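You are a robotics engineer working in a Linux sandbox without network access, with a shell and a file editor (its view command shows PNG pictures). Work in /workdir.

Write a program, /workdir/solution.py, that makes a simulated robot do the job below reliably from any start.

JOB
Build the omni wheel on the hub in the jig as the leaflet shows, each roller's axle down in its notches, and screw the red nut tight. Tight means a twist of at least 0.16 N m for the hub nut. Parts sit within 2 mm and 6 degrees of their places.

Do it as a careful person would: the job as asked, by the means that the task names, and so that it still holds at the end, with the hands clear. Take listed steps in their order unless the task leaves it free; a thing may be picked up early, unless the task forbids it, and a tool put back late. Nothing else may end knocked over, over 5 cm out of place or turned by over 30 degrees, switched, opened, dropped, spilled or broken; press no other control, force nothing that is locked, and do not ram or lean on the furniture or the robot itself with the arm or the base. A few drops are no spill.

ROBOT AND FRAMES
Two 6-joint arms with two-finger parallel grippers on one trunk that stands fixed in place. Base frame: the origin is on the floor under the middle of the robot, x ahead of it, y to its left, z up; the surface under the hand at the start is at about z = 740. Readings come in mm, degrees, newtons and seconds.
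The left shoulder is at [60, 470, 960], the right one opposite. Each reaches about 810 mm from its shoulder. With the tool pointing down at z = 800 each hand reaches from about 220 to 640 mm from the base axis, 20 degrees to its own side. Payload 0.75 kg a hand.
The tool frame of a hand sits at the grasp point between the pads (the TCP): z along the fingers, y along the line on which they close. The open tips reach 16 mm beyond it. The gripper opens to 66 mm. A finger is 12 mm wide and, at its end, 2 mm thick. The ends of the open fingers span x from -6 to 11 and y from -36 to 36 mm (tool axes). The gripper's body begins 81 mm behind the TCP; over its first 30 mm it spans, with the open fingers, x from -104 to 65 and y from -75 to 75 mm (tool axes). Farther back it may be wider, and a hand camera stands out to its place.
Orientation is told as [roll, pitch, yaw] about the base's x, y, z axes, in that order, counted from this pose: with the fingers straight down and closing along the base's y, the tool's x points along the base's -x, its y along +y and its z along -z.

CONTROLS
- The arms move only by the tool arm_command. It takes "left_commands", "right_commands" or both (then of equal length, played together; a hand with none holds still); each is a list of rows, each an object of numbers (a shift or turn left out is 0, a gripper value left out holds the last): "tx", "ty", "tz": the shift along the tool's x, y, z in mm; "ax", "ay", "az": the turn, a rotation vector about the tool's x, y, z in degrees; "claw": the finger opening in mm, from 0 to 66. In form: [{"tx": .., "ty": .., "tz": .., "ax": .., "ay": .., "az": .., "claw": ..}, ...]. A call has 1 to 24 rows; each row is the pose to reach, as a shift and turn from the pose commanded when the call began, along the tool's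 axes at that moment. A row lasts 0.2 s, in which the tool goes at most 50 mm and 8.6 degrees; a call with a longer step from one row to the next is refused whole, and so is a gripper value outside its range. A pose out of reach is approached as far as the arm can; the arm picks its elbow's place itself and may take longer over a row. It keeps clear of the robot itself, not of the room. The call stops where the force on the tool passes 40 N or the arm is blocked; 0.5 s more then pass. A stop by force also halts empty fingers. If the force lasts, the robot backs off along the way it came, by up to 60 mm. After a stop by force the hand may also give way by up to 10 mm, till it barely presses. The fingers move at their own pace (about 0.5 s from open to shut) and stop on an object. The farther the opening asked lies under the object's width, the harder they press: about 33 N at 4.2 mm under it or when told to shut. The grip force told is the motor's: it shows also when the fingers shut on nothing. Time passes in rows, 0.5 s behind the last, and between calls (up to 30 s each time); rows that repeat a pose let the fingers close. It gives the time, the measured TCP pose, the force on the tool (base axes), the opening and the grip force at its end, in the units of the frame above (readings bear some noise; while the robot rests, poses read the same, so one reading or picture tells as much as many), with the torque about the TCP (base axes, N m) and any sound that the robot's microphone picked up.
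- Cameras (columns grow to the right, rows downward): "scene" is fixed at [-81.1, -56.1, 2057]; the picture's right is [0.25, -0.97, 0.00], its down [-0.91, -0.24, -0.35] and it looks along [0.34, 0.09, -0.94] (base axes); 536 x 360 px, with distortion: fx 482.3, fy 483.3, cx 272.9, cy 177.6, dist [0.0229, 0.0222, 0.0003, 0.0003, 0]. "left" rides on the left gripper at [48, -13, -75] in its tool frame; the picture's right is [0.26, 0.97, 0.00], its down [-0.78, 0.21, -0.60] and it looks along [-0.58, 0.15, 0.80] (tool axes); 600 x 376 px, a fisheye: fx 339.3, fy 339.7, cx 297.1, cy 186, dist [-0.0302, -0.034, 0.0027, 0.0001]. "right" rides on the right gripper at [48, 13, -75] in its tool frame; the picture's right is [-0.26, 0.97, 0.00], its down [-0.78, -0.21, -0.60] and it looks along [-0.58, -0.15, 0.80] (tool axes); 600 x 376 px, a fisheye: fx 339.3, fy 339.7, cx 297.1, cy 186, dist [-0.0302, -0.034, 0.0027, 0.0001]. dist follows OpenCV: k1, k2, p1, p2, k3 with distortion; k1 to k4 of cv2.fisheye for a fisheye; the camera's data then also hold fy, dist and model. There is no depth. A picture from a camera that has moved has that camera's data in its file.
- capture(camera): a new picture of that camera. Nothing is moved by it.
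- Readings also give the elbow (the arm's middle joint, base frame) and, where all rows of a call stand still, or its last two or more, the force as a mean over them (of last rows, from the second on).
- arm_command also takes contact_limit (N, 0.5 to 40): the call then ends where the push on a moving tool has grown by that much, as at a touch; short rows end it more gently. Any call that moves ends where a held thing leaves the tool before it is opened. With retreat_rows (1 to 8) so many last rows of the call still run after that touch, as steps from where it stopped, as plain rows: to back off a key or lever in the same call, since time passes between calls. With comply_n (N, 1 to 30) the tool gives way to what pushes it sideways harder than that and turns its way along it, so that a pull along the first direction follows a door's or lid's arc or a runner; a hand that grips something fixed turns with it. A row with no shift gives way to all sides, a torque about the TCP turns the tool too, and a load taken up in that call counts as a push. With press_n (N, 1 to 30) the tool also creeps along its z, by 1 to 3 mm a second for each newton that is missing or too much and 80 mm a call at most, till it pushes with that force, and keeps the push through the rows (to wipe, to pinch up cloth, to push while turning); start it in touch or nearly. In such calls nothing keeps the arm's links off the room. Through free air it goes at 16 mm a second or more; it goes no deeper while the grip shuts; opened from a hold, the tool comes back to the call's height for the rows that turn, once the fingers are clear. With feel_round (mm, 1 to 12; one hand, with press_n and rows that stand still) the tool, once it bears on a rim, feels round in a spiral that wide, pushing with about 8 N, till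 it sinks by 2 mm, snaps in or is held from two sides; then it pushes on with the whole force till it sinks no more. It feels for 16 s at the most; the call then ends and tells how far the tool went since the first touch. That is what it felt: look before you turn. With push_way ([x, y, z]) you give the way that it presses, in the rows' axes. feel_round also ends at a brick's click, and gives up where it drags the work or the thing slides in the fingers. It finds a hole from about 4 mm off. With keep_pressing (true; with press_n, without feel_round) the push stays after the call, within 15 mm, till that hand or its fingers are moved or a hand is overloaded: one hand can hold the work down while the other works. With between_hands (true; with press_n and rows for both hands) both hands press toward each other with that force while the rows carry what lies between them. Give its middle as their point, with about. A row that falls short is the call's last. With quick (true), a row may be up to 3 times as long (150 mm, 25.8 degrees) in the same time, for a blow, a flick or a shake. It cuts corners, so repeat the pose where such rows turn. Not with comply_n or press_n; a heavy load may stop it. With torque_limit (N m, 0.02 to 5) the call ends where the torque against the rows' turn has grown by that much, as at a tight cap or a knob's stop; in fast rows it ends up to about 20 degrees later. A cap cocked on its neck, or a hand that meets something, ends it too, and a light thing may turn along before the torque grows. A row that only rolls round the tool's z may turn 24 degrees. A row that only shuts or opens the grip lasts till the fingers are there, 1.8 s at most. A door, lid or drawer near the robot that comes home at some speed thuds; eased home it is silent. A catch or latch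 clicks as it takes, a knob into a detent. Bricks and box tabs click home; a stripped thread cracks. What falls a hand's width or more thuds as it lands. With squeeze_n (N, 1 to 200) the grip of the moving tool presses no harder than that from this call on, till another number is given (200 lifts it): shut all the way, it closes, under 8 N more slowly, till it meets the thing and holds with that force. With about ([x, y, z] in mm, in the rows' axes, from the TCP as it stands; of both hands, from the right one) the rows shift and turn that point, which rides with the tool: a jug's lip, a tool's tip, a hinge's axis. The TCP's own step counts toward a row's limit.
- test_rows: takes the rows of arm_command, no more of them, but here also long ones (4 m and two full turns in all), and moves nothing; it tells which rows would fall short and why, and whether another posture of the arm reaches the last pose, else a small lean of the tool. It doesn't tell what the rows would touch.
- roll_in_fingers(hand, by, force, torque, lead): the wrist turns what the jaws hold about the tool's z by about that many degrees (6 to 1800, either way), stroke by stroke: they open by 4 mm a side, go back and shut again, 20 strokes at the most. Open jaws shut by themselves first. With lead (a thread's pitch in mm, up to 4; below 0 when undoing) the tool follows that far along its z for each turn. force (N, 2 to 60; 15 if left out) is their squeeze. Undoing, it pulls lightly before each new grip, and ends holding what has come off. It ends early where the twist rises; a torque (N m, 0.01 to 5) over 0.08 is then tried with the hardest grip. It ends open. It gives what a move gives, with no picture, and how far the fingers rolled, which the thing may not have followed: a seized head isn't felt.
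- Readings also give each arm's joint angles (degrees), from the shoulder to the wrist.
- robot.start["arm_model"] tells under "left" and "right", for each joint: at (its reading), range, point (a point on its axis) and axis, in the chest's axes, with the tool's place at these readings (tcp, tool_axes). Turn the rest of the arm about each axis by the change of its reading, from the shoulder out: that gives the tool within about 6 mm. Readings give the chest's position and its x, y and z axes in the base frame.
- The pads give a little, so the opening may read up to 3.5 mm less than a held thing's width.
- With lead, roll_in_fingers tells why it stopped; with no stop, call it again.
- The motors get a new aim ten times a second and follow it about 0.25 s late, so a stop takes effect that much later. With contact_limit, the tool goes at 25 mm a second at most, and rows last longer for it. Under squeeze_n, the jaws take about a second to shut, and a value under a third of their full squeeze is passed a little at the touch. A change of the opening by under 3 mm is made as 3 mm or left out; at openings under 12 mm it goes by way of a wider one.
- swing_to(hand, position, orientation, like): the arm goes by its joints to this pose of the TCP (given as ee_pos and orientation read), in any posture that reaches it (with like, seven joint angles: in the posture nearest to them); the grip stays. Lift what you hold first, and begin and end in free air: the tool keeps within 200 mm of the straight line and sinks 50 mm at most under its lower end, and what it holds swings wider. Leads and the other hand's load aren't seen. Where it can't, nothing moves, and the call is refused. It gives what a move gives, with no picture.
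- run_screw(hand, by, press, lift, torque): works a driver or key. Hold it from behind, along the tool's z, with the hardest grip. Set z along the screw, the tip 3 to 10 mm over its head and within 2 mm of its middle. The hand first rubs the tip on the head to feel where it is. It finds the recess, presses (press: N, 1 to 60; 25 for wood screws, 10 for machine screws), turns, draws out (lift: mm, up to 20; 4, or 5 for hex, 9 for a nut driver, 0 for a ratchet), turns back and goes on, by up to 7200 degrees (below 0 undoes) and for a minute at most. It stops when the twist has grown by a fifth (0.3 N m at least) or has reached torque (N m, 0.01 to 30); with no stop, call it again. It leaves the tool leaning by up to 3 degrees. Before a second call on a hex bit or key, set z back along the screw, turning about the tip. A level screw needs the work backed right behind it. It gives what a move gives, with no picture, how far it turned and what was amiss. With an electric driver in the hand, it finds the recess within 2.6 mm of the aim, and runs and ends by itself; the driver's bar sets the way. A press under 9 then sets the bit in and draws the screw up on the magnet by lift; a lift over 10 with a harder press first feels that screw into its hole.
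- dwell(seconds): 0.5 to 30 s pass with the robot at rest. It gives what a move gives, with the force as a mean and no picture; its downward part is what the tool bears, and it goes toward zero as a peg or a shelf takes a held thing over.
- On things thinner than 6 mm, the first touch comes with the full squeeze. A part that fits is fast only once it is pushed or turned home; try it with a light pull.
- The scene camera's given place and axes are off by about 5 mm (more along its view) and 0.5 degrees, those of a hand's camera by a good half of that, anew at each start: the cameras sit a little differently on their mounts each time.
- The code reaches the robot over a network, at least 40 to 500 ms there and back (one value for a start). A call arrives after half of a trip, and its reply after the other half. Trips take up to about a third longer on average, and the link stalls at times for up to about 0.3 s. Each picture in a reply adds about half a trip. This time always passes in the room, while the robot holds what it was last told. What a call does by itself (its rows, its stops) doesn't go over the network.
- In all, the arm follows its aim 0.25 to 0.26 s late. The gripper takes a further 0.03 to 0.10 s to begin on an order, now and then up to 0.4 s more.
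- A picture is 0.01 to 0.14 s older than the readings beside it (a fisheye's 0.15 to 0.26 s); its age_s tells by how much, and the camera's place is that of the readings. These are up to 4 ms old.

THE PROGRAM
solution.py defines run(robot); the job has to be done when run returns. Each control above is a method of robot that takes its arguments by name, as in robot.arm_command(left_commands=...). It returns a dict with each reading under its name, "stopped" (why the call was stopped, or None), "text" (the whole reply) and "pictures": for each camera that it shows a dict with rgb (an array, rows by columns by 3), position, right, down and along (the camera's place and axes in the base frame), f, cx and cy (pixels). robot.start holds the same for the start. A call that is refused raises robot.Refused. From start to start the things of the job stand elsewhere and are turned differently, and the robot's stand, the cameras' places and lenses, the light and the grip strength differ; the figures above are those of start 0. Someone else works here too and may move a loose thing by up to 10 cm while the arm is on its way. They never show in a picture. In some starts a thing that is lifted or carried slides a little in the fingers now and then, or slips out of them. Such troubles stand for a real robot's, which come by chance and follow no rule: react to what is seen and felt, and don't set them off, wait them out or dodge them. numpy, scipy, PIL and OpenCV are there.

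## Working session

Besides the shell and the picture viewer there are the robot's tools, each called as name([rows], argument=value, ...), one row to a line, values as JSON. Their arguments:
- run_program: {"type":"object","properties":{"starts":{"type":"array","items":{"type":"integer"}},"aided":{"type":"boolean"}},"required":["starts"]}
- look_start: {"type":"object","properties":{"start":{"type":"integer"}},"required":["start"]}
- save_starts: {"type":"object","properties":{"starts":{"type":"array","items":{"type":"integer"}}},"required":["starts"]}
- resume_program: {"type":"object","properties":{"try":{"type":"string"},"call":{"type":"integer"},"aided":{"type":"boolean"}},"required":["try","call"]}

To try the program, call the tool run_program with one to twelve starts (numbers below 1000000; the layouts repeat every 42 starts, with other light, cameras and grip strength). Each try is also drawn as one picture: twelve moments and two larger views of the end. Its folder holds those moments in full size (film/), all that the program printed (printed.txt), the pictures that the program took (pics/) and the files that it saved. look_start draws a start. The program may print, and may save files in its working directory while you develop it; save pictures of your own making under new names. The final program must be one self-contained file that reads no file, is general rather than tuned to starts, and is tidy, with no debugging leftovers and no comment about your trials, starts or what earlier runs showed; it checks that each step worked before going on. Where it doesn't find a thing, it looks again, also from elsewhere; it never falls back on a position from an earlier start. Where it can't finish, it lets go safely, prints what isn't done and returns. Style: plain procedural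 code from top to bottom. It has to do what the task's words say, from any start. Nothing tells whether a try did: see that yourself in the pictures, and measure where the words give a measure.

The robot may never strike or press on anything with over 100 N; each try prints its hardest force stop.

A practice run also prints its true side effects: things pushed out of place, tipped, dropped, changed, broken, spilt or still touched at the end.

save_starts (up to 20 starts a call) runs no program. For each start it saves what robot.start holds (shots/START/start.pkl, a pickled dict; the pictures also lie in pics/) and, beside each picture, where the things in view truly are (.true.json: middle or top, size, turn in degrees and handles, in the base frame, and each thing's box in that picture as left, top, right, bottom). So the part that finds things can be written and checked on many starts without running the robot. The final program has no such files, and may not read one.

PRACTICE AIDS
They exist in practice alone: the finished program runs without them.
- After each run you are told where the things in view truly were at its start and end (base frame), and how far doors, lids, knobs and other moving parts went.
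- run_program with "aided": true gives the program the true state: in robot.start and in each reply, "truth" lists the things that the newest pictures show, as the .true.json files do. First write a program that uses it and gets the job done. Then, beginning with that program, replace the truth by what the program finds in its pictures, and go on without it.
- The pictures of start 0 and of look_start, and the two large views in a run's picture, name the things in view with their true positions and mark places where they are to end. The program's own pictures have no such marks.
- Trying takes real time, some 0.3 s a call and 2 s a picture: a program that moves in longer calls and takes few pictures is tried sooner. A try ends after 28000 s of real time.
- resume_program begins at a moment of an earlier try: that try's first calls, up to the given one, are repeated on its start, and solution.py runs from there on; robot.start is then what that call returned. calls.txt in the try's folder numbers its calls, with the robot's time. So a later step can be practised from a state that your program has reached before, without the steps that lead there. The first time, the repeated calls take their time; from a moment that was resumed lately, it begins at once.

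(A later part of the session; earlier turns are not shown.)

```bash
cd /workdir && cat src/a_geom.py src/b_parts.py
```

```text
"""Builds the omni wheel on the hub in the jig: notched plate, eight rollers, star plate, nut.

The scene camera maps the table. Each part is then measured with a hand camera by fitting its
outline, taken, measured again in the fingers and lowered into place against a fresh measurement
of the wheel. Lengths are in mm, angles in degrees, and poses are 4 x 4 matrices.
"""
from types import SimpleNamespace

import cv2
import numpy as np
from numpy.linalg import inv, norm
from scipy.spatial import ConvexHull
from scipy.spatial.transform import Rotation

TABLE = 740.0
UP = np.array([0.0, 0.0, 1.0])
HANDS = ("left", "right")

job = SimpleNamespace()  # all that is known about the robot and the table during a run


class Trouble(Exception):
    """The job cannot be carried on."""


# ------------------------------------------------------------------ poses and solids

def pose(rotation=np.eye(3), place=(0, 0, 0)):
    frame = np.zeros(np.broadcast_shapes(np.shape(rotation)[:-2], np.shape(place)[:-1]) + (4, 4))
    frame[..., :3, :3], frame[..., :3, 3], frame[..., 3, 3] = rotation, place, 1
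    return frame


def shift(place):
    return pose(place=place)


def spin(axis, degrees):
    angles = np.radians(degrees)
    frame = pose(place=np.zeros(np.shape(angles) + (3,)))
    first, second = {"x": (1, 2), "y": (2, 0), "z": (0, 1)}[axis]
    frame[..., first, first] = frame[..., second, second] = np.cos(angles)
    frame[..., second, first], frame[..., first, second] = np.sin(angles), -np.sin(angles)
    return frame


def turn_between(first, second):
    """The rotation vector, in the outer axes, that turns the first pose into the second."""
    return Rotation.from_matrix(second[:3, :3] @ first[:3, :3].T).as_rotvec(degrees=True)


def turned(frame, vector):
    """The pose turned about its own origin by a rotation vector in the outer axes."""
    return pose(Rotation.from_rotvec(vector, degrees=True).as_matrix() @ frame[:3, :3], frame[:3, 3])


def placed(frame, points):
    offset = frame[..., None, :3, 3] if frame.ndim > 2 else frame[:3, 3]
    return points @ np.swapaxes(frame[..., :3, :3], -1, -2) + offset


def unit(vectors):
    return vectors / (norm(vectors, axis=-1, keepdims=True) + 1e-12)


def grid(*axes):
    return np.stack(np.meshgrid(*axes, indexing="ij"), -1).reshape(-1, len(axes)).astype(float)


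def spread(limit, step):
    return step * np.arange(-int(limit / step), int(limit / step) + 1)


def level(outline, z):
    return np.c_[np.array(outline, float), np.full(len(outline), z)]


def circle(radius, count=32, start=0.0):
    angles = np.radians(start) + np.linspace(0, 2 * np.pi, count, endpoint=False)
    return radius * np.c_[np.cos(angles), np.sin(angles)]


def oblong(x, y):
    return np.array([(x, y), (-x, y), (-x, -y), (x, -y)], float)


def loop(outline, z):
    return level(np.vstack([outline, outline[:1]]), z)


def uprights(outline, low, high):
    return list(np.stack([level(outline, low), level(outline, high)], 1))


def solid(*corners):
    """A convex body as (planes, corners); the planes' values are negative inside it."""
    corners = np.vstack(corners).astype(float)
    return np.unique(ConvexHull(corners).equations.round(5), axis=0), corners


def prism(outline, low, high):
    return solid(level(outline, low), level(outline, high))


def solids_at(frame, solids):
    back = inv(frame)
    return [(planes @ back, placed(frame, corners)) for planes, corners in solids]


def hidden(points, eye, solids, slack):
    """Which points the solids, each shrunk by slack, hide from the eye."""
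    covered = np.zeros(len(points), bool)
    for planes, _ in solids:
        rate = (eye - points) @ planes[:, :3].T + 1e-9
        crossing = -(points @ planes[:, :3].T + planes[:, 3] + slack) / rate
        covered |= np.where(rate < 0, crossing, 0).max(1).clip(0) < np.where(rate > 0, crossing, 1).min(1).clip(None, 1)
    return covered


def clearance(frames, points, solids, enough):
    """For each pose, how far the points that ride on it stay from the solids, up to enough."""
    cloud = placed(frames, points).reshape(-1, 3)
    order = np.argsort(cloud[:, 2])
    x, y, z = cloud[order].T.copy()
    gaps = np.full(len(cloud), float(enough))
    for planes, corners in solids:
        low, high = corners.min(0) - enough, corners.max(0) + enough
        end = np.searchsorted(z, high[2])
        near = order[:end][(x[:end] > low[0]) & (x[:end] < high[0]) & (y[:end] > low[1]) & (y[:end] < high[1])]
        gaps[near] = np.minimum(gaps[near], (planes[:, :3] @ cloud[near].T + planes[:, 3:]).max(0))
    return gaps.reshape(len(frames), len(points)).min(1)


def traced(lines, step=2.0):
    """Points along the polylines, with the direction of the line at each."""
    starts = np.vstack([line[:-1] for line in lines])
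    spans = np.vstack([np.diff(line, axis=0) for line in lines])
    counts = np.maximum(1, np.round(norm(spans, axis=1) / step)).astype(int)
    which = np.repeat(np.arange(len(starts)), counts)
    shares = np.concatenate([(np.arange(count) + 0.5) / count for count in counts])
    return starts[which] + shares[:, None] * spans[which], unit(spans)[which]


# ------------------------------------------------------------------ the parts and the gripper
# The origin of the hub, a plate or the nut is the middle of its underside; a plate's x points
# through a pocket. The origin of a roller is its middle, and its y is the axle.

FLANGE_TOP, SHANK_TOP, STUD_TOP = 31.8, 62.8, 75.7
NOTCHED_HEIGHT, STAR_HEIGHT, NUT_HEIGHT = 14.6, 16.0, 14.5
SEAT = (50.0, 0.0, 11.5)  # the middle of a roller whose axle is down in the notches
BARREL = np.array([(-10.6, 10.25), (-9.85, 11.05), (-7.5, 11.4), (-5, 11.65), (-2.5, 11.8), (0, 11.85),
                   (2.5, 11.8), (5, 11.65), (7.5, 11.4), (9.85, 11.05), (10.6, 10.25)])  # (y, radius)
TIP = 15.3  # the finger tips along the tool's z
TIPS = np.array([3.3, 0.0, TIP])  # the point midway between them, in the tool's axes
TIPS_DOWN = spin("y", 180) @ shift(-TIPS)  # the tool pointing down with that point at the origin


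def part(name, lines, solids, **more):
    edges = traced(lines)
    usual = dict(radius=max((norm(corners[:, :2], axis=1).max() for _, corners in solids), default=0),
                 edges=lambda eye: edges, dark=False, rough=False, lift=0.0, axis=2, least_share=0.55, viewing=80,
                 doubt=(15, 15, 15, 5, 5, 8), doubt_in_hand=(4, 4, 4, 5, 5, 5))
    return SimpleNamespace(name=name, solids=solids, **{**usual, **more})


def boss_grasps(height, yaws):
    """Tool poses that take a round boss of this height by its sides, at several leans."""
    return np.array([shift(UP * (height + 5 * np.sin(np.radians(abs(lean))))) @ spin("z", yaw) @ spin("y", lean) @ TIPS_DOWN
                     for yaw in yaws for lean in range(-45, 50, 5)])


def with_mirror(half):
    """The outline of a plate's arm from its half; the arm's middle lies at 22.5 degrees."""
    half = np.array(half, float)
    return np.vstack([half, (half @ np.array([[1, 1], [1, -1]]) / np.sqrt(2))[::-1]])


def on_arm(x):
    return x, x * np.tan(np.pi / 8)


def make_plate(name, arm_lines, arm_solids, height):
    """A plate from one of its eight arms: a disc with a round boss and a square hole."""
    turns = spin("z", np.arange(0, 360, 45))
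    lines = [placed(turn, line) for turn in turns for line in arm_lines]
    lines += [loop(circle(17), height), loop(circle(17), 3.7), loop(oblong(8.15, 8.15), height)]
    solids = [body for turn in turns for body in solids_at(turn, arm_solids)]
    solids += [prism(circle(40.2, 8, 22.5), 0, 3.7), prism(circle(17, 24), 0, height)]
    grasps = boss_grasps(height - 8.5, range(0, 90, 10))
    return part(name, lines, solids, height=height, twins=turns[::2], bulk=prism(circle(61, 16), 0, height),
                grasps=grasps, widths=np.full(len(grasps), 34.0), yaws=range(0, 90, 5),
                shell=np.vstack([level(circle(radius, 24), z) for radius in (20, 40, 60) for z in (0, height)]))


def make_notched_plate():
    top, side = NOTCHED_HEIGHT, 11.75
    inner = with_mirror([(33.9, side), (46.4, side), on_arm(46.4)])
    outer = with_mirror([on_arm(53.75), (53.75, side), (58.4, side), on_arm(55.5)])
    stop = with_mirror([(48, 17), (52.5, 17), on_arm(52.5)])
    foot = with_mirror([(37.2, side), (58.4, side), on_arm(55.5)])
    floor = with_mirror([(48, side), (52.5, side)])
    pocket = np.array([(37.2, -side), (37.2, side)])
    lines = [loop(inner, top), level(outer, top), level(stop, top), level(foot, 0), level(pocket, 0), level(pocket, 3.7),
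             level(floor[:2], 9.8), level(floor[2:], 9.8), *uprights(outer[[2, 5]], 0, top), *uprights(inner[[0, 5]], 3.7, top)]
    solids = [prism(inner, 0, top), prism(outer[:4], 0, top), prism(outer[4:], 0, top), prism(stop, 0, top),
              prism(np.vstack([inner, outer]), 0, 9.4)]
    return make_plate("notched plate", lines, solids, top)


def make_star_plate():
    arm = with_mirror([(37.2, 12.05), (58.5, 12.05), on_arm(55.45)])
    lines = [level(np.vstack([(37.2, -12.05), arm]), z) for z in (0, 3.85)]
    return make_plate("star plate", lines, [prism(arm, 0, 3.85)], STAR_HEIGHT)


def make_hub():
    base, block, shank, chamfer = oblong(39.8, 49.65), oblong(21.95, 21.95), oblong(8.05, 8.05), oblong(6.1, 6.1)
    lines = [loop(base, 0), loop(base, 4.7), loop(block, 4.7), loop(block, 26), *uprights(block, 4.7, 26),
             loop(circle(23.65), FLANGE_TOP), loop(shank, FLANGE_TOP), loop(shank, 60.2), *uprights(shank, FLANGE_TOP, 60.2),
             loop(chamfer, SHANK_TOP), loop(circle(4.05, 16), STUD_TOP)]
    lines += [loop(circle(3.3, 12) + bolt, 6.9) for bolt in oblong(30.1, 40.2)]
    solids = [prism(base, 0, 4.7), prism(block, 0, 26), prism(circle(23.65, 24), 26, FLANGE_TOP),
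              solid(level(shank, 0), level(shank, 60.2), level(chamfer, SHANK_TOP)),
              solid(level(circle(5, 12), 0), level(circle(5, 12), STUD_TOP - 1), level(circle(4.05, 12), STUD_TOP))]
    return part("hub", lines, solids, least_share=0.45)


def make_nut():
    """A knurled disc on a narrow collar."""
    lines = [loop(circle(16, 64), NUT_HEIGHT), loop(circle(16, 64), 5.1), loop(circle(5.45, 32), NUT_HEIGHT)]
    bulk = prism(circle(16, 24), 0, NUT_HEIGHT)
    grasps = boss_grasps(4.0, [0])
    return part("nut", lines, [prism(circle(16, 32), 5.1, NUT_HEIGHT)], twins=spin("z", np.arange(0, 360, 10)), bulk=bulk,
                grasps=grasps, widths=np.full(len(grasps), 32.0), shell=bulk[1], yaws=[0], viewing=50, least_share=0.62,
                doubt=(15, 15, 15, 3, 3, 0.01), doubt_in_hand=(3, 3, 3, 3, 3, 0.01))


def make_hub_top():
    """What shows of the hub above a plate."""
    shank = oblong(8.05, 8.05)
    lines = [loop(shank, 60.2), *uprights(shank, 46, 60.2), loop(oblong(6.1, 6.1), SHANK_TOP), loop(circle(4.05, 16), STUD_TOP)]
    return part("hub top", lines, make_hub().solids)


def barrel_outline(eye, ends=True):
    """The silhouette of a roller as the eye sees it: both flanks and the rims of its ends."""
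    y, radius = BARREL[1:-1].T
    bearing, distance = np.arctan2(eye[2], eye[0]), np.hypot(eye[0], eye[2])
    graze = np.arccos(np.clip((radius + np.gradient(radius, y) * (eye[1] - y)) / distance, -1, 1))
    lines = [np.c_[radius * np.cos(bearing + side * graze), y, radius * np.sin(bearing + side * graze)] for side in (1, -1)]
    for end, (rim, shoulder) in ((-1, BARREL[:2]), (1, BARREL[:-3:-1])) if ends else ():
        beyond = end * (eye[1] - rim[0])
        y, radius = shoulder if abs(beyond) > distance else rim
        angles = bearing + np.pi * (beyond > 0) + np.linspace(-1.25, 1.25, 17)
        lines.append(np.c_[radius * np.cos(angles), np.full(17, y), radius * np.sin(angles)])
    return traced(lines, 1.2)


def make_roller():
    def rings(profile, count):
        return np.vstack([level(circle(radius, count), y)[:, [0, 2, 1]] for y, radius in profile])

    body, axle = solid(rings(BARREL[[0, 2, 8, 10]], 16)), solid(rings([(-16.5, 1.5), (16.5, 1.5)], 6))
    across = [spin("z", 90) @ spin("y", lean) @ shift((-lean / 25, 0, -4)) @ TIPS_DOWN for lean in range(-50, 55, 5)]
    slants = np.vstack([(0, 0), grid((45, 70, 110, 135), (-55, -45, -35, -25, 25, 35, 45, 55))])
    rough = [spin("z", yaw) @ spin("y", lean) @ shift((0, 0, -2)) @ TIPS_DOWN for yaw, lean in slants]
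    rolls = spin("y", np.arange(0, 360, 5))
    return part("roller", [axle[1]], [axle, body], edges=barrel_outline, dark=True, lift=12.0, axis=1,
                twins=np.vstack([rolls, rolls @ spin("z", 180)]), bulk=prism(circle(16, 12), -12, 12),
                grasps=np.array(across + rough), rough=np.arange(len(across + rough)) >= len(across),
                widths=np.r_[[24.0] * len(across), 33, [28.5] * (len(rough) - 1)],
                shell=np.vstack([body[1], axle[1]]), yaws=range(0, 180, 12), viewing=50, least_share=0.77,
                doubt=(15, 15, 15, 3, 0.01, 15), doubt_in_hand=(0.7, 3, 3, 2, 0.01, 1))


def finger_section(opening, side, back):
    """The corners of a finger's cross-section, this far back from its tip."""
    far, near = -1.35 - 0.353 * back, 8.5 + 0.198 * back
    inner, outer = opening / 2 + 0.096 * back, opening / 2 + 1.7 + 0.436 * back
    return level([(far, side * inner), (near, side * inner), (near, side * outer), (far, side * outer)], TIP - back)


def finger_solids(opening):
    """The fingers and their mounts, which hide part of a hand's picture."""
    fingers = [solid(finger_section(opening, side, 0), finger_section(opening, side, 96)) for side in (1, -1)]
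    mounts = [prism(oblong(25, 12) + (2, side * (opening / 2 + 18)), -81, -47) for side in (1, -1)]
    return fingers + mounts


def finger_edges(opening):
    """The edges of the fingers that the hand's own camera sees."""
    lines = []
    for side in (1, -1):
        def edge(corner, *backs):
            return np.array([finger_section(opening, side, back)[corner] for back in backs])
        lines += [finger_section(opening, side, 0)[:2], edge(0, 1.5, 45), edge(1, 10, 30), edge(2, 2, 28)]
    return part("fingers", lines, [])


def gripper_points(opening):
    """Points on the fingers, the body and the camera, for keeping them clear of things."""
    backs = (0, 1.5, 3, 5, 7.5, 10, 14, 19, 25, 32, 40, 50, 62, 78)
    sections = [finger_section(opening, side, back) for side in (1, -1) for back in backs]
    fingers = [traced([np.vstack([section, section[:1]])], 6 + (TIP - section[0, 2]) / 8)[0] for section in sections]
    body = grid(np.linspace(-104, 65, 5), np.linspace(-75, 75, 5), [-81])
    return np.vstack(sections + fingers + [body, level(oblong(16, 28) + (48, 0), -64)])


HUB, HUB_TOP, NOTCHED, STAR = make_hub(), make_hub_top(), make_notched_plate(), make_star_plate()
NUT, ROLLER = make_nut(), make_roller()
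FLANKS = SimpleNamespace(**{**vars(ROLLER), "edges": lambda eye: barrel_outline(eye, ends=False)})  # of a seated roller
```

```bash
cd /workdir && cat src/c_vision.py src/d_survey.py
```

```text
# ------------------------------------------------------------------ finding outlines in pictures

def camera_pose(picture):
    axes = np.c_[picture["right"], picture["down"], picture["along"]]
    return pose(Rotation.from_matrix(axes).as_matrix(), picture["position"])


def make_view(picture, camera, blockers=()):
    """A picture with the pose of its camera and the solids that are in its way."""
    rgb = picture["rgb"].astype(np.float32)
    return SimpleNamespace(lens=picture, camera=camera, rgb=rgb, smooth=cv2.GaussianBlur(rgb, (0, 0), 0.7),
                           blockers=list(blockers))


def project(view, points):
    lens, k = view.lens, view.lens["dist"]
    x, y, z = np.moveaxis(placed(inv(view.camera), points), -1, 0)
    off_axis = np.hypot(x, y) + 1e-9
    angle = np.minimum(np.arctan2(off_axis, z), 1.3)
    if lens["model"] == "fisheye":
        scale = angle * np.polyval([k[3], k[2], k[1], k[0], 1], angle ** 2) / off_axis
    else:
        scale = np.tan(angle) * np.polyval([k[4], k[1], k[0], 1], np.minimum(np.tan(angle) ** 2, 1)) / off_axis
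    return np.stack([lens["cx"] + lens["f"] * scale * x, lens["cy"] + lens["fy"] * scale * y], -1)


def sampled(image, pixels):
    pixels = pixels.astype(np.float32)
    return cv2.remap(image, pixels[..., 0], pixels[..., 1], cv2.INTER_LINEAR)


def in_picture(view, pixels):
    return (pixels > 5).all(1) & (pixels < np.array(view.rgb.shape[1::-1]) - 6).all(1)


def visible_edges(view, model, frame, blockers):
    """The model's edge points that show in the view, their pixels, and the edges' normals there."""
    eye = view.camera[:3, 3]
    points, tangents = model.edges(placed(inv(frame), eye))
    world = placed(frame, points)
    pixels = project(view, world)
    normals = unit(project(view, placed(frame, points + 0.1 * tangents)) - pixels)[:, ::-1] * (1, -1)
    if model.dark:
        normals *= np.sign(((pixels - project(view, frame[:3, 3])) * normals).sum(1))[:, None]
    keep = np.flatnonzero(in_picture(view, pixels))
    keep = keep[~hidden(world[keep], eye, view.blockers, -1.2)]
    keep = keep[~hidden(world[keep], eye, blockers, -0.4)]
    keep = keep[~hidden(world[keep], eye, solids_at(frame, model.solids), 0.5 if model.dark else 0.15)]
    return points[keep], pixels[keep], normals[keep]


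def nearest_edges(view, pixels, normals, reach, dark):
    """How far along each normal the picture has an edge, and whether it has one within reach."""
    steps = spread(reach + 1, 0.5)
    line = pixels[:, None] + steps[:, None] * normals[:, None]
    along = (normals[:, ::-1] * (1, -1))[:, None]
    colours = sum(sampled(view.smooth, line + side * along) for side in (-1, 0, 1)) / 3
    change = colours[:, 2:] - colours[:, :-2]
    slope = change.sum(2).clip(0) / np.sqrt(3) if dark else norm(change, axis=2)
    strength = slope / np.sqrt(4 * colours[:, 1:-1].mean(2) + 32)
    before, here, after = slope[:, :-2], slope[:, 1:-1], slope[:, 2:]
    peaks = np.where((here >= before) & (here >= after), strength[:, 1:-1], 0)
    steps = steps[2:-2]
    best = np.arange(len(pixels)), (np.sqrt(peaks.clip(0, 1)) * np.exp(-0.5 * (steps / reach) ** 2)).argmax(1)
    between = 0.25 * (before - after)[best] / np.minimum((before - 2 * here + after)[best], -1e-6)
    return steps[best[1]] + between.clip(-0.25, 0.25), peaks[best] > 0.18


def fit(view, model, guess, blockers, doubt, reaches=(6, 4, 3, 2, 2)):
    """Moves the guessed pose until the model's edges lie on the picture's.

    doubt tells how far the guess may be off, along and about its own axes. The result holds the
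    pose, the number of edge points that agree with the picture and their share of those in view.
    """
    def moved(values):
        return guess @ pose(Rotation.from_rotvec(values[3:], degrees=True).as_matrix(), values[:3])

    values, pull = np.zeros(6), np.diag(1 / np.square(np.array(doubt, float)))
    for reach in reaches:
        points, pixels, normals = visible_edges(view, model, moved(values), blockers)
        if len(points) < 10:
            return SimpleNamespace(pose=guess, count=0, share=0.0)
        offsets, found = nearest_edges(view, pixels, normals, reach, model.dark)
        slopes = np.stack([((project(view, placed(moved(values + 0.01 * axis), points)) - pixels) * normals).sum(1) / 0.01
                           for axis in np.eye(6)], 1)
        change = np.zeros(6)
        for scale in np.geomspace(reach / 2, reach / 5, 6):
            weights = found / (1 + ((slopes @ change - offsets) / scale) ** 2)
            change = np.linalg.solve(slopes.T * weights @ slopes + pull, slopes.T @ (weights * offsets) - pull @ values)
        values = values + change
    agree = found & (abs(slopes @ change - offsets) < 0.8)
    return SimpleNamespace(pose=moved(values), count=int(agree.sum()), share=float(agree.mean()))


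def edge_directions(image, dark, blur):
    """A complex picture of the edges' directions; doubled angles unless the dark side counts."""
    tone = cv2.GaussianBlur(np.sqrt(image + 8), (0, 0), 0.8)
    slope = (cv2.Sobel(tone, cv2.CV_32F, 1, 0) + 1j * cv2.Sobel(tone, cv2.CV_32F, 0, 1)) / 8
    if dark:
        field = slope.sum(2) / (abs(slope.sum(2)) + 0.8)
    else:
        field = (slope ** 2).sum(2) / ((abs(slope) ** 2).sum(2) + 0.03)
    return cv2.GaussianBlur(np.dstack([field.real, field.imag]).astype(np.float32), (0, 0), blur)


def search(view, model, guesses, shifts, blockers, doubt, tries=4, blur=2.0):
    """Slides each guessed pose over the shifts, fits the most promising ones and gives the best."""
    field = edge_directions(view.rgb, model.dark, blur)
    ranked = []
    for guess in guesses:
        points, _, normals = visible_edges(view, model, guess, blockers)
        if len(points) < 10:
            continue
        some = slice(None, None, 1 + len(points) // 200)
        way = (normals[some] @ (1, 1j)) ** (1 if model.dark else 2)
        met = sampled(field, project(view, placed(guess, points[some]) + shifts[:, None]))
        scores = (met[..., 0] * way.real + met[..., 1] * way.imag).mean(1)
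        for _ in range(2):
            best = shifts[scores.argmax()]
            ranked.append((scores.max(), shift(best) @ guess))
            scores[norm((shifts - best)[:, :2], axis=1) < 6] = -1
    ranked.sort(key=lambda entry: -entry[0])
    fits = [fit(view, model, frame, blockers, doubt, (3 * blur, 6, 4, 3, 2, 2)) for _, frame in ranked[:tries]]
    return max(fits, key=lambda result: result.share * result.count ** 0.3,
               default=SimpleNamespace(pose=guesses[0], count=0, share=0.0))


# ------------------------------------------------------------------ the map of the table

CELL = 2.0
MAP_X, MAP_Y = np.arange(140, 900, CELL), np.arange(-660, 660, CELL)
MAP = grid(MAP_X, MAP_Y).reshape(len(MAP_X), len(MAP_Y), 2)


def from_above(view, height):
    """The picture spread out on the map at this height, in units of the table top's colour."""
    top = sampled(view.rgb, project(view, np.dstack([MAP, np.full(MAP.shape[:2], TABLE + height)])))
    middle = top[(abs(MAP[..., 0] - 470) < 150) & (abs(MAP[..., 1]) < 300)] + 1
    middle = np.log(middle[middle.mean(1) > 0.5 * np.percentile(middle.mean(1), 80)])
    tints = (middle - middle.mean(1, keepdims=True))[::20]
    commonest = tints[(norm(tints[:, None] - tints[::4], axis=2) < 0.02).sum(1).argmax()]
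    usual = np.exp(np.median(middle[norm(middle - middle.mean(1, keepdims=True) - commonest, axis=1) < 0.03], 0))
    return top / usual


def colours_of(top):
    """Masks for the colours that tell the things on the table apart."""
    light = top.mean(2)
    red, green, blue = np.moveaxis(top, 2, 0) / (3 * light + 0.05)
    yellow = (green - blue > 0.2) & (red - green < 0.2)
    return SimpleNamespace(blue=blue - red > 0.17, yellow=yellow, red=(red - green > 0.27) & ~yellow,
                           dark=(light < 0.42) & (np.ptp(top, axis=2) < 0.17),
                           tan=(red - blue > 0.11) & (red - green < 0.15) & ~yellow & (light > 0.5),
                           white=top.min(2) > 1.13, grey=(abs(red - blue) < 0.06) & (light > 0.55) & (light < 1.2))


def share_within(mask, inner, outer):
    """For each cell, the mean of the mask over a ring around it."""
    radius = np.hypot(*np.meshgrid(*[spread(outer, CELL)] * 2))
    ring = ((radius >= inner) & (radius <= outer)).astype(np.float32)
    return cv2.filter2D(mask.astype(np.float32), -1, ring / ring.sum())


def peaks_of(scores, least, apart, count):
    scores, found = cv2.GaussianBlur(scores.astype(np.float32), (0, 0), 1), []
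    while len(found) < count and scores.max() > least:
        found.append(MAP[np.unravel_index(scores.argmax(), scores.shape)])
        scores[norm(MAP - found[-1], axis=2) < apart] = 0
    return found


def large_patches(mask, trim, share=1.0):
    """The connected parts of the mask that have this share of the largest one's size; thin bits do not count."""
    brush = cv2.getStructuringElement(cv2.MORPH_ELLIPSE, (int(trim / CELL) | 1,) * 2)
    labels = cv2.connectedComponents(cv2.morphologyEx(mask.astype(np.uint8), cv2.MORPH_OPEN, brush))[1]
    sizes = np.bincount(labels.ravel(), minlength=2)
    return (labels > 0) & (sizes[labels] >= share * sizes[1:].max())


def filled_hull(mask):
    filled = np.zeros(mask.shape, np.uint8)
    if mask.any():
        cv2.fillConvexPoly(filled, cv2.convexHull(cv2.findNonZero(mask.astype(np.uint8))), 1)
    return filled > 0


def leaflet_solids(sheet):
    """The leaflet as a wedge that stands on the sheet's near edge and leans back."""
    outline = cv2.approxPolyDP(cv2.convexHull(MAP[sheet].astype(np.float32)), 6, True)[:, 0].astype(float)
    sides = [side for side in zip(outline, np.roll(outline, 1, 0)) if abs(side[0][1] - side[1][1]) > 200]
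    if not sides:
        return []
    foot = np.array(min(sides, key=lambda side: side[0][0] + side[1][0]))
    back = unit(foot[0] - foot[1])[::-1] * (1, -1)
    back *= np.sign(back[0])
    return [solid(level(foot, TABLE), level(foot + 200 * back, TABLE), level(foot + 115 * back, TABLE + 270))]


def map_table(view):
    """Notes the bare table top, the parts board and the leaflet; gives the area where parts may lie."""
    colours = colours_of(from_above(view, 3))
    sheet = filled_hull(large_patches(colours.white & (MAP[..., 0] > 450), 8))
    area = filled_hull(large_patches(colours.grey & ~sheet, 24, 0.15)) & ~sheet
    board = large_patches(colours_of(from_above(view, 9)).tan & area, 16)
    job.board = []
    if board.sum() * CELL ** 2 > 12000:
        job.board = [prism(cv2.boxPoints(cv2.minAreaRect(MAP[board].astype(np.float32))), TABLE - 20, TABLE + 9)]
    job.fixtures = [prism(oblong(900, 900), TABLE - 200, TABLE)] + job.board + (leaflet_solids(sheet) if sheet.any() else [])
    job.room = CELL * cv2.distanceTransform((colours.grey & area).astype(np.uint8), cv2.DIST_L2, 5)
    return area


def floor_under(place):
    on_board = any((planes @ (*place[:2], TABLE, 1)).max() < 0 for planes, _ in job.board)
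    return TABLE + 9 * on_board


def spot_hubs(view, area):
    """Poses at which the scene picture may show the hub, the likeliest first."""
    top = from_above(view, 20)
    colours = colours_of(top)
    other = colours.blue | colours.yellow | colours.red | colours.dark | ~area
    detail = np.minimum(norm(np.gradient(top.mean(2)), axis=0), 0.06) / 0.06
    scores = share_within(detail, 0, 34) - 2 * share_within(other, 0, 38)
    fits = [search(view, HUB, shift((*place, TABLE)) @ spin("z", np.arange(0, 180, 7.5)), grid(spread(24, 2), spread(24, 2), [0]),
                   [], (10, 10, 0.5, 0.2, 0.2, 10), tries=2, blur=0.8) for place in peaks_of(scores, 0.1, 60, 4)]
    return [result.pose for result in sorted(fits, key=lambda result: -result.share)]


def spot_parts(view, area):
    """The loose parts that the scene picture seems to show, as (model, place), the likeliest first."""
    low, high = colours_of(from_above(view, 6)), colours_of(from_above(view, 12))
    plain = low.grey | low.tan
    nearness = np.interp(norm(MAP - job.hub.pose[:2, 3], axis=2), (370, 420, 700), (1, 0.6, 0.4))
    spotted = []
    for model, mask, inner, outer, count in ((NOTCHED, low.blue, 48, 68, 2), (STAR, low.yellow, 48, 68, 2),
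                                             (NUT, low.red, 15, 24, 3), (ROLLER, high.dark, 11, 24, 11)):
        around = share_within(plain, outer, outer + 8)
        scores = (share_within(mask, 0, inner) - 0.5 * share_within(mask, outer, outer + 8)) * (around > 0.4) * area * nearness
        spotted += [(model, np.r_[place, floor_under(place) + model.lift]) for place in peaks_of(scores, 0.3, 1.8 * inner, count)]
    return spotted
```

```bash
cd /workdir && cat src/e_motion.py src/f_plan.py
```

```text
# ------------------------------------------------------------------ moving the arms
# Each arm has three poses: its aim (what the motors are told), its reading, and its true pose,
# which is the reading corrected by what the hand's camera last saw of the hub or the wheel.

SHOULDERS = {"left": np.array([60.0, 470.0, 960.0]), "right": np.array([60.0, -470.0, 960.0])}
UPPER_ARM, FOREARM, HAND_LENGTH = 305.94, 300.0, 199.7
FINGERS_DOWN = np.diag([-1.0, 1.0, -1.0])


def tool_at(hand, joints):
    """The tool's pose for waist, shoulder, elbow, and the wrist's roll, pitch and roll."""
    waist, shoulder, elbow, roll, pitch, twist = np.moveaxis(np.asarray(joints, float), -1, 0)
    return (shift(SHOULDERS[hand]) @ spin("z", waist) @ spin("y", shoulder) @ shift(UP * UPPER_ARM) @ spin("y", elbow)
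            @ shift(UP * FOREARM) @ spin("z", roll) @ spin("y", pitch) @ spin("z", twist) @ shift(UP * HAND_LENGTH))


def joints_for(hand, tool, straightest=0.0):
    """The joints that give the tool's pose; out of reach, the elbow stays at its straightest."""
    x, y, z = np.moveaxis(tool[..., :3, 3] - HAND_LENGTH * tool[..., :3, 2] - SHOULDERS[hand], -1, 0)
    bend = (x * x + y * y + z * z - UPPER_ARM ** 2 - FOREARM ** 2) / (2 * UPPER_ARM * FOREARM)
    elbow = np.arccos(np.clip(bend, -1, np.cos(np.radians(straightest))))
    shoulder = np.arctan2(np.hypot(x, y), z) - np.arctan2(FOREARM * np.sin(elbow), UPPER_ARM + FOREARM * np.cos(elbow))
    waist, shoulder, elbow = np.degrees([np.arctan2(y, x), shoulder, elbow])
    wrist = spin("y", -shoulder - elbow) @ spin("z", -waist) @ tool
    angles = np.degrees([np.arctan2(wrist[..., 1, 2], wrist[..., 0, 2]), np.arccos(wrist[..., 2, 2].clip(-1, 1)),
                         np.arctan2(wrist[..., 2, 1], -wrist[..., 2, 0])])
    return np.stack([waist, shoulder, elbow, *angles], -1)


def as_true(hand, reading):
    arm = job.arms[hand]
    return pose(arm.turn @ reading[..., :3, :3], reading[..., :3, 3] + arm.offset)


def as_read(hand, true):
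    arm = job.arms[hand]
    return pose(arm.turn.T @ true[..., :3, :3], true[..., :3, 3] - arm.offset)


def tool_now(hand):
    return as_true(hand, job.arms[hand].reading)


def note_readings(reply):
    for hand, arm in job.arms.items():
        angles = Rotation.from_euler("xyz", reply[hand + "_orientation"], degrees=True)
        arm.reading = pose(angles.as_matrix() @ FINGERS_DOWN, reply[hand + "_ee_pos"])
        arm.opening, arm.force = reply[hand + "_gripper_width"], np.array(reply[hand + "_force"])
    return reply


def with_sag(hand, joints, rising):
    """The aim at which the soft arm comes to these joints; its shoulder lags most while it rises."""
    reach = norm((tool_at(hand, joints)[:3, 3] - SHOULDERS[hand])[:2])
    shoulder = 0.15 + 0.0035 * reach if rising else 0.0006 * reach
    return tool_at(hand, joints - np.array([0, shoulder, 0.5, 0, 0, 0]))


def swing(hand, aim):
    """Moves by the joints in free air; this also fixes the aim that later rows count from."""
    angles = Rotation.from_matrix(aim[:3, :3] @ FINGERS_DOWN).as_euler("xyz", degrees=True)
    note_readings(job.robot.swing_to(hand=hand, position=aim[:3, 3].tolist(), orientation=angles.tolist()))
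    job.arms[hand].aim = aim


def stay(hand):
    """Sets the aim to where the arm is, which lets go of any push."""
    swing(hand, with_sag(hand, joints_for(hand, job.arms[hand].reading, 12), False))


def send(hand, aims, claw=None, **options):
    """Plays the aims as rows and tells whether they ran to their end."""
    arm = job.arms[hand]
    path, last = [], arm.aim
    for aim in aims:
        step, turn = aim[:3, 3] - last[:3, 3], turn_between(last, aim)
        count = max(1, int(np.ceil(max(norm(step) / 45, norm(turn) / 7))))
        path += [shift(step * share) @ turned(last, turn * share) for share in np.arange(1, count + 1) / count]
        last = aim
    for first in range(0, len(path), 16):
        rows = []
        for aim in path[first:first + 16]:
            change = inv(arm.aim) @ aim
            values = np.r_[change[:3, 3], Rotation.from_matrix(change[:3, :3]).as_rotvec(degrees=True)]
            rows.append(dict(zip(("tx", "ty", "tz", "ax", "ay", "az"), values.tolist())))
            if claw is not None:
                rows[-1]["claw"] = float(claw)
        reply = note_readings(job.robot.arm_command(**{hand + "_commands": rows}, **options))
        arm.aim, arm.stopped = aim, reply["stopped"] or ""
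        if reply["stopped"] or "out of reach" in reply["text"]:
            stay(hand)
            return False
    return True


def follow(hand, path, claw=None, **options):
    """Takes the tool through true poses, allowing for the arm's sag."""
    joints = joints_for(hand, np.array([job.arms[hand].reading, *as_read(hand, np.array(path))]), 13)
    rising = np.diff(joints[:, 1]) < -0.05
    job.arms[hand].sway = 0
    return send(hand, [with_sag(hand, *step) for step in zip(joints[1:], rising)], claw, **options)


def move_straight(hand, step, claw=None):
    """A straight move that begins gently, for leaving a tight place."""
    shares = np.linspace(0, 1, 3 + int(norm(step) / 8))[1:] ** 1.5
    return follow(hand, shift(shares[:, None] * step) @ tool_now(hand), claw)


def nudge(hand, step):
    """Shifts the aim by a small step without turning it; a sideways reversal first takes up the waist's friction."""
    arm = job.arms[hand]
    sideways = np.cross(UP, arm.reading[:3, 3] - SHOULDERS[hand])
    sway = step @ unit(sideways)
    if abs(sway) > 0.25:
        step = step + (np.sign(sway) - arm.sway) * 0.0017 * sideways
        arm.sway = np.sign(sway)
    return send(hand, [shift(step) @ arm.aim])


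def obstacles(but=None, give=0.0):
    """The solids of everything on the table; loose rollers, which can be pushed aside, count as smaller by give."""
    things = [thing for thing in job.things if thing is not but and all(thing is not arm.held for arm in job.arms.values())]
    return job.fixtures + [(planes + (0, 0, 0, give * (thing.model is ROLLER and not thing.fitted)), corners) for thing in things
                           for planes, corners in solids_at(thing.pose, thing.model.solids if thing.measured else [thing.model.bulk])]


def travel(hand, goal, claw=None):
    """Goes to a true pose over whatever is in the way, no higher than needed, and arrives from above."""
    arm = job.arms[hand]
    start = tool_now(hand)
    ends = joints_for(hand, np.array([arm.reading, as_read(hand, goal)]), 13)
    count = 4 * int(np.ceil(max(abs(ends[1] - ends[0]) / (3.2, 4, 7, 6.5, 6.5, 6.5)) + 1e-3))
    path = as_true(hand, tool_at(hand, np.linspace(*ends, count + 1)))
    path[:, 2, 3] = np.linspace(start[2, 3], goal[2, 3], count + 1)

    points = np.vstack([gripper_points(opening) for opening in {arm.opening, claw or arm.opening}])
    if arm.held:
        points = np.vstack([points, placed(arm.in_hand, arm.held.model.shell)])
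    lifts = np.arange(0, 200, 10)
    gaps = clearance((shift(lifts[:, None, None] * UP) @ path).reshape(-1, 4, 4), points, obstacles(), 18).reshape(len(lifts), -1)
    run = np.r_[0, np.cumsum(norm(np.diff(placed(path, points[::10]), axis=0), axis=2).max(1))]
    wanted = np.minimum(np.minimum(gaps[0, 0] + 0.4 * run, gaps[0, -1] + 0.4 * (run[-1] - run)), 17) - 0.5
    needed = lifts[(gaps < wanted).sum(0).clip(None, len(lifts) - 1)]
    needed = (needed - 0.7 * (abs(run - run[:, None]) - 25).clip(0)).max(1)

    route = shift(needed[:, None] * UP) @ path
    route = [*route[0 if needed[0] > 3 else 4:-1:4], shift(UP * max(needed[-1], 9)) @ goal, shift(UP * 4) @ goal, goal, goal]
    arm.parked = False
    return follow(hand, route, claw)


def park_pose(hand, waist=45):
    return tool_at(hand, (waist if hand == "left" else -waist, -25, 120, 0, 85, 0))


def park(hand):
    """Takes the hand up and aside, out of the other's way and out of the scene camera's view."""
    if not job.arms[hand].parked:
        travel(hand, as_true(hand, park_pose(hand)))
        job.arms[hand].parked = True


def use(hand):
    park("left" if hand == "right" else "right")


def lead_point(hand):
    """Where the origin of the hand's load is; with no load, the point between the finger tips."""
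    arm = job.arms[hand]
    return placed(tool_now(hand), arm.in_hand[:3, 3] if arm.held else TIPS)


def glide(hand, goal, way, until, stride=3.5, steer=0.6, push=6):
    """Steps the lead point along the way toward its goal, until it is that far short of it.

    Each step corrects the drift across the way, toward and away from the shoulder only gently, as
    the elbow jumps when it reverses. A point that is held up is pushed with some newtons and then
    relieved. The result is how far short it ended.
    """
    arm = job.arms[hand]
    outward = unit((goal - SHOULDERS[hand]) * (1, 1, 0))
    lag, free = 0.0, np.clip(arm.force[2], 3, 6)
    for _ in range(30):
        here = lead_point(hand)
        short = (goal - here) @ way
        if short < until + 0.8 or lag > 3 + push or lag > 3 and arm.force[2] > free + push:
            break
        step = min(stride, short - until)
        across = steer * (goal - here - short * way)
        across -= (across @ outward - np.clip(across @ outward, -0.3 * step, 0.3 * step)) * outward
        if not nudge(hand, step * way + across):
            lag = 0.0
            break
        lag = max(0.0, lag + step + (here - lead_point(hand)) @ way)
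    if lag > 6 or lag > 3 and arm.force[2] > free + 3:
        nudge(hand, -lag * way)
    return float((goal - lead_point(hand)) @ way)


def set_claw(hand, opening, **options):
    send(hand, [job.arms[hand].aim], opening, **options)


# ------------------------------------------------------------------ choosing grasps

SPARES = np.array([18.0, 12.0, 6.0])  # how much wider than a part the fingers may open,
SPARE_COSTS = np.array([0.0, 0.7, 3.0])  # and what each choice costs
STROKE_STEP = 6  # degrees between the poses of a stroke that turns the nut


def posture_costs(hand, tools):
    """How awkward each true pose is for the arm; infinite where it cannot take it."""
    _, shoulder, elbow, roll, pitch, twist = joints_for(hand, as_read(hand, tools)).T
    lean = np.degrees(np.arccos(-tools[:, 2, 2].clip(-1, 1)))
    off_trunk = norm((tools[:, :3, 3] - HAND_LENGTH * tools[:, :3, 2])[:, :2], axis=1)
    costs = ((lean / 20) ** 2 + ((45 - elbow).clip(0) / 9) ** 2 + ((35 - pitch).clip(0) / 8) ** 2 + (twist / 170) ** 2
             + ((abs(twist) - 150).clip(0) / 10) ** 2 + ((275 - off_trunk).clip(0) / 20) ** 2)
    possible = (elbow > 18) & (shoulder < 79) & (pitch > 15) & (pitch < 120) & (abs(roll) < 110) & (abs(twist) < 168)
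    return np.where(possible & (lean < 60) & (off_trunk > 238), costs, np.inf)


def solids_around(thing, frame):
    """What the fingers have to keep clear of while they hold the thing at frame; for a plate, all of it but its boss."""
    return obstacles(thing, thing.give) + (solids_at(frame, thing.model.solids[:-1]) if thing.model in (NOTCHED, STAR) else [])


def grasp_options(hand, thing, frame, grasps=None):
    """For each grasp of the thing at frame: its cost, the best of the equivalent tool poses, and how wide to open."""
    model, solids = thing.model, solids_around(thing, frame)
    grasps, widths = (model.grasps, model.widths) if grasps is None else (grasps, np.array([job.arms[hand].opening + 1]))
    tools = frame @ model.twins @ grasps[:, None]
    posture = posture_costs(hand, tools.reshape(-1, 4, 4)).reshape(tools.shape[:2])
    gaps = np.zeros(posture.shape + (len(SPARES),))
    for width in np.unique(widths):
        which = np.isfinite(posture) & (widths == width)[:, None]
        gaps[which] = clearance(tools[which], gripper_points(width), solids, 4)[:, None]
        which &= gaps[..., 0] > 0.3
        for index, spare in enumerate(SPARES):
            gaps[which, index] = clearance(tools[which], gripper_points(width + spare), solids, 4).clip(None, gaps[which, index])
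    costs = posture[..., None] + np.where(gaps > 0.3, 0.4 * (4 - gaps) ** 2, np.inf) + SPARE_COSTS
    twin, spare = np.divmod(costs.reshape(len(grasps), -1).argmin(1), len(SPARES))
    each = np.arange(len(grasps))
    return costs[each, twin, spare], tools[each, twin], widths + SPARES[spare]


def place_options(hand, thing, frame, grasps=None):
    """Costs and tool poses for letting go of the thing just over frame."""
    costs, tools, _ = grasp_options(hand, thing, shift(UP * 3) @ frame, grasps)
    return costs, shift(UP * -3) @ tools


def make_plan(cost, hand, picks, places, seat):
    index = (picks[0] + places[0]).argmin()
    return SimpleNamespace(cost=cost + picks[0][index] + places[0][index], hand=hand, pick=picks[1][index],
                           opening=picks[2][index], grasp=index, place=places[1][index], seat=seat)


def free_spots(thing):
    """Poses on the bare table, between the two arms, at which the thing could be put down."""
    model, room = thing.model, job.room
    for other in job.things:
        if other is not thing:
            room = np.minimum(room, norm(MAP - other.pose[:2, 3], axis=2) - other.model.radius)
    scores = (room > model.radius + 8) * (1 + np.minimum(room - model.radius, 30) / 30 - norm(MAP - (330, 0), axis=2) / 500)
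    return [shift((*spot, TABLE + model.lift)) @ spin("z", yaw) for spot in peaks_of(scores, 0.05, 50, 5) for yaw in model.yaws[::4]]


def plan_relay(thing, picks, seats):
    """The best way to put the thing down at a place from which a hand can take it on to one of the seats."""
    best = SimpleNamespace(cost=np.inf)
    for frame in free_spots(thing):
        onward = {hand: grasp_options(hand, thing, frame)[0] for hand in HANDS}
        rest = min((onward[hand] + seat.options[hand][0]).min() - seat.urgency for seat in seats for hand in HANDS)
        for hand in HANDS:
            if rest + picks[hand][0].min() < best.cost:
                plan = make_plan(rest, hand, picks[hand], place_options(hand, thing, frame), None)
                plan.spot = frame
                best = min(best, plan, key=lambda option: option.cost)
    return best


def plan_move(thing, seats):
    """The best way to bring the thing to one of the seats; if no hand can well do it in one go, its first leg.

    A plan without a seat puts the thing down on the table.
    """
    picks = {hand: grasp_options(hand, thing, thing.pose) for hand in HANDS}
    direct = min((make_plan(0.7 * job.arms[hand].parked - seat.urgency, hand, picks[hand], seat.options[hand], seat)
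                  for seat in seats for hand in HANDS), key=lambda plan: plan.cost)
    if direct.cost < 9 + 10 * thing.moves:
        return direct
    relay = plan_relay(thing, picks, seats)
    return relay if relay.cost + 4 + 10 * thing.moves < direct.cost else direct


def stroke_options(hand, seat, grasps):
    """For each grasp of the nut at the seat, the cost and the tool poses of its best clockwise stroke.

    A good stroke begins in an easy posture and runs on for long.
    """
    tools = seat @ spin("z", -np.arange(0, 720, STROKE_STEP)) @ grasps[:, None]
    posture = posture_costs(hand, tools.reshape(-1, 4, 4))
    posture[clearance(tools.reshape(-1, 4, 4), gripper_points(50), job.fixtures, 15) < 12] = np.inf
    posture = posture.reshape(tools.shape[:2])
    ahead = np.zeros(posture.shape, int)
    for index in range(ahead.shape[1] - 2, -1, -1):
        ahead[:, index] = (ahead[:, index + 1] + 1) * (posture[:, index + 1] < 7.5)
    costs = np.where(ahead > 4, 0.6 * posture + 400 / (STROKE_STEP * ahead + 1), np.inf)
    return costs.min(1), [poses[first:first + count[first] + 1] for poses, count, first in zip(tools, ahead, costs.argmin(1))]


def make_seat(thing, frame):
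    """A place on the wheel with each hand's options for it; the harder it is, the more urgent."""
    if thing.model is NUT:
        options = {hand: stroke_options(hand, frame, NUT.grasps) for hand in HANDS}
    else:
        options = {hand: place_options(hand, thing, frame) for hand in HANDS}
    for costs, _ in options.values():
        costs[thing.model.rough] = np.inf
    least = min(costs.min() for costs, _ in options.values())
    return SimpleNamespace(pose=frame, options=options, urgency=1.2 * least if np.isfinite(least) else 0.0)


def viewpoint(hand, place, distance):
    """An easy tool pose from which the hand's camera sees the place, this far beyond the finger tips."""
    leans = spin("z", np.arange(0, 360, 15))[:, None] @ spin("y", np.arange(0, 55, 5)) @ spin("z", -np.arange(0, 360, 15))[:, None]
    tools = (shift(place) @ leans.reshape(-1, 1, 4, 4) @ spin("z", np.arange(0, 360, 30)) @ TIPS_DOWN
             @ shift((0.2 * distance - 5, 0, -distance))).reshape(-1, 4, 4)
    costs = posture_costs(hand, tools) + (tools[:, 2, 0] + 0.2) * 2
    best = np.argsort(costs)[:150]
    costs = costs[best] + (25 - clearance(tools[best], gripper_points(50), obstacles(), 25))
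    return costs.min(), tools[best[costs.argmin()]]
```

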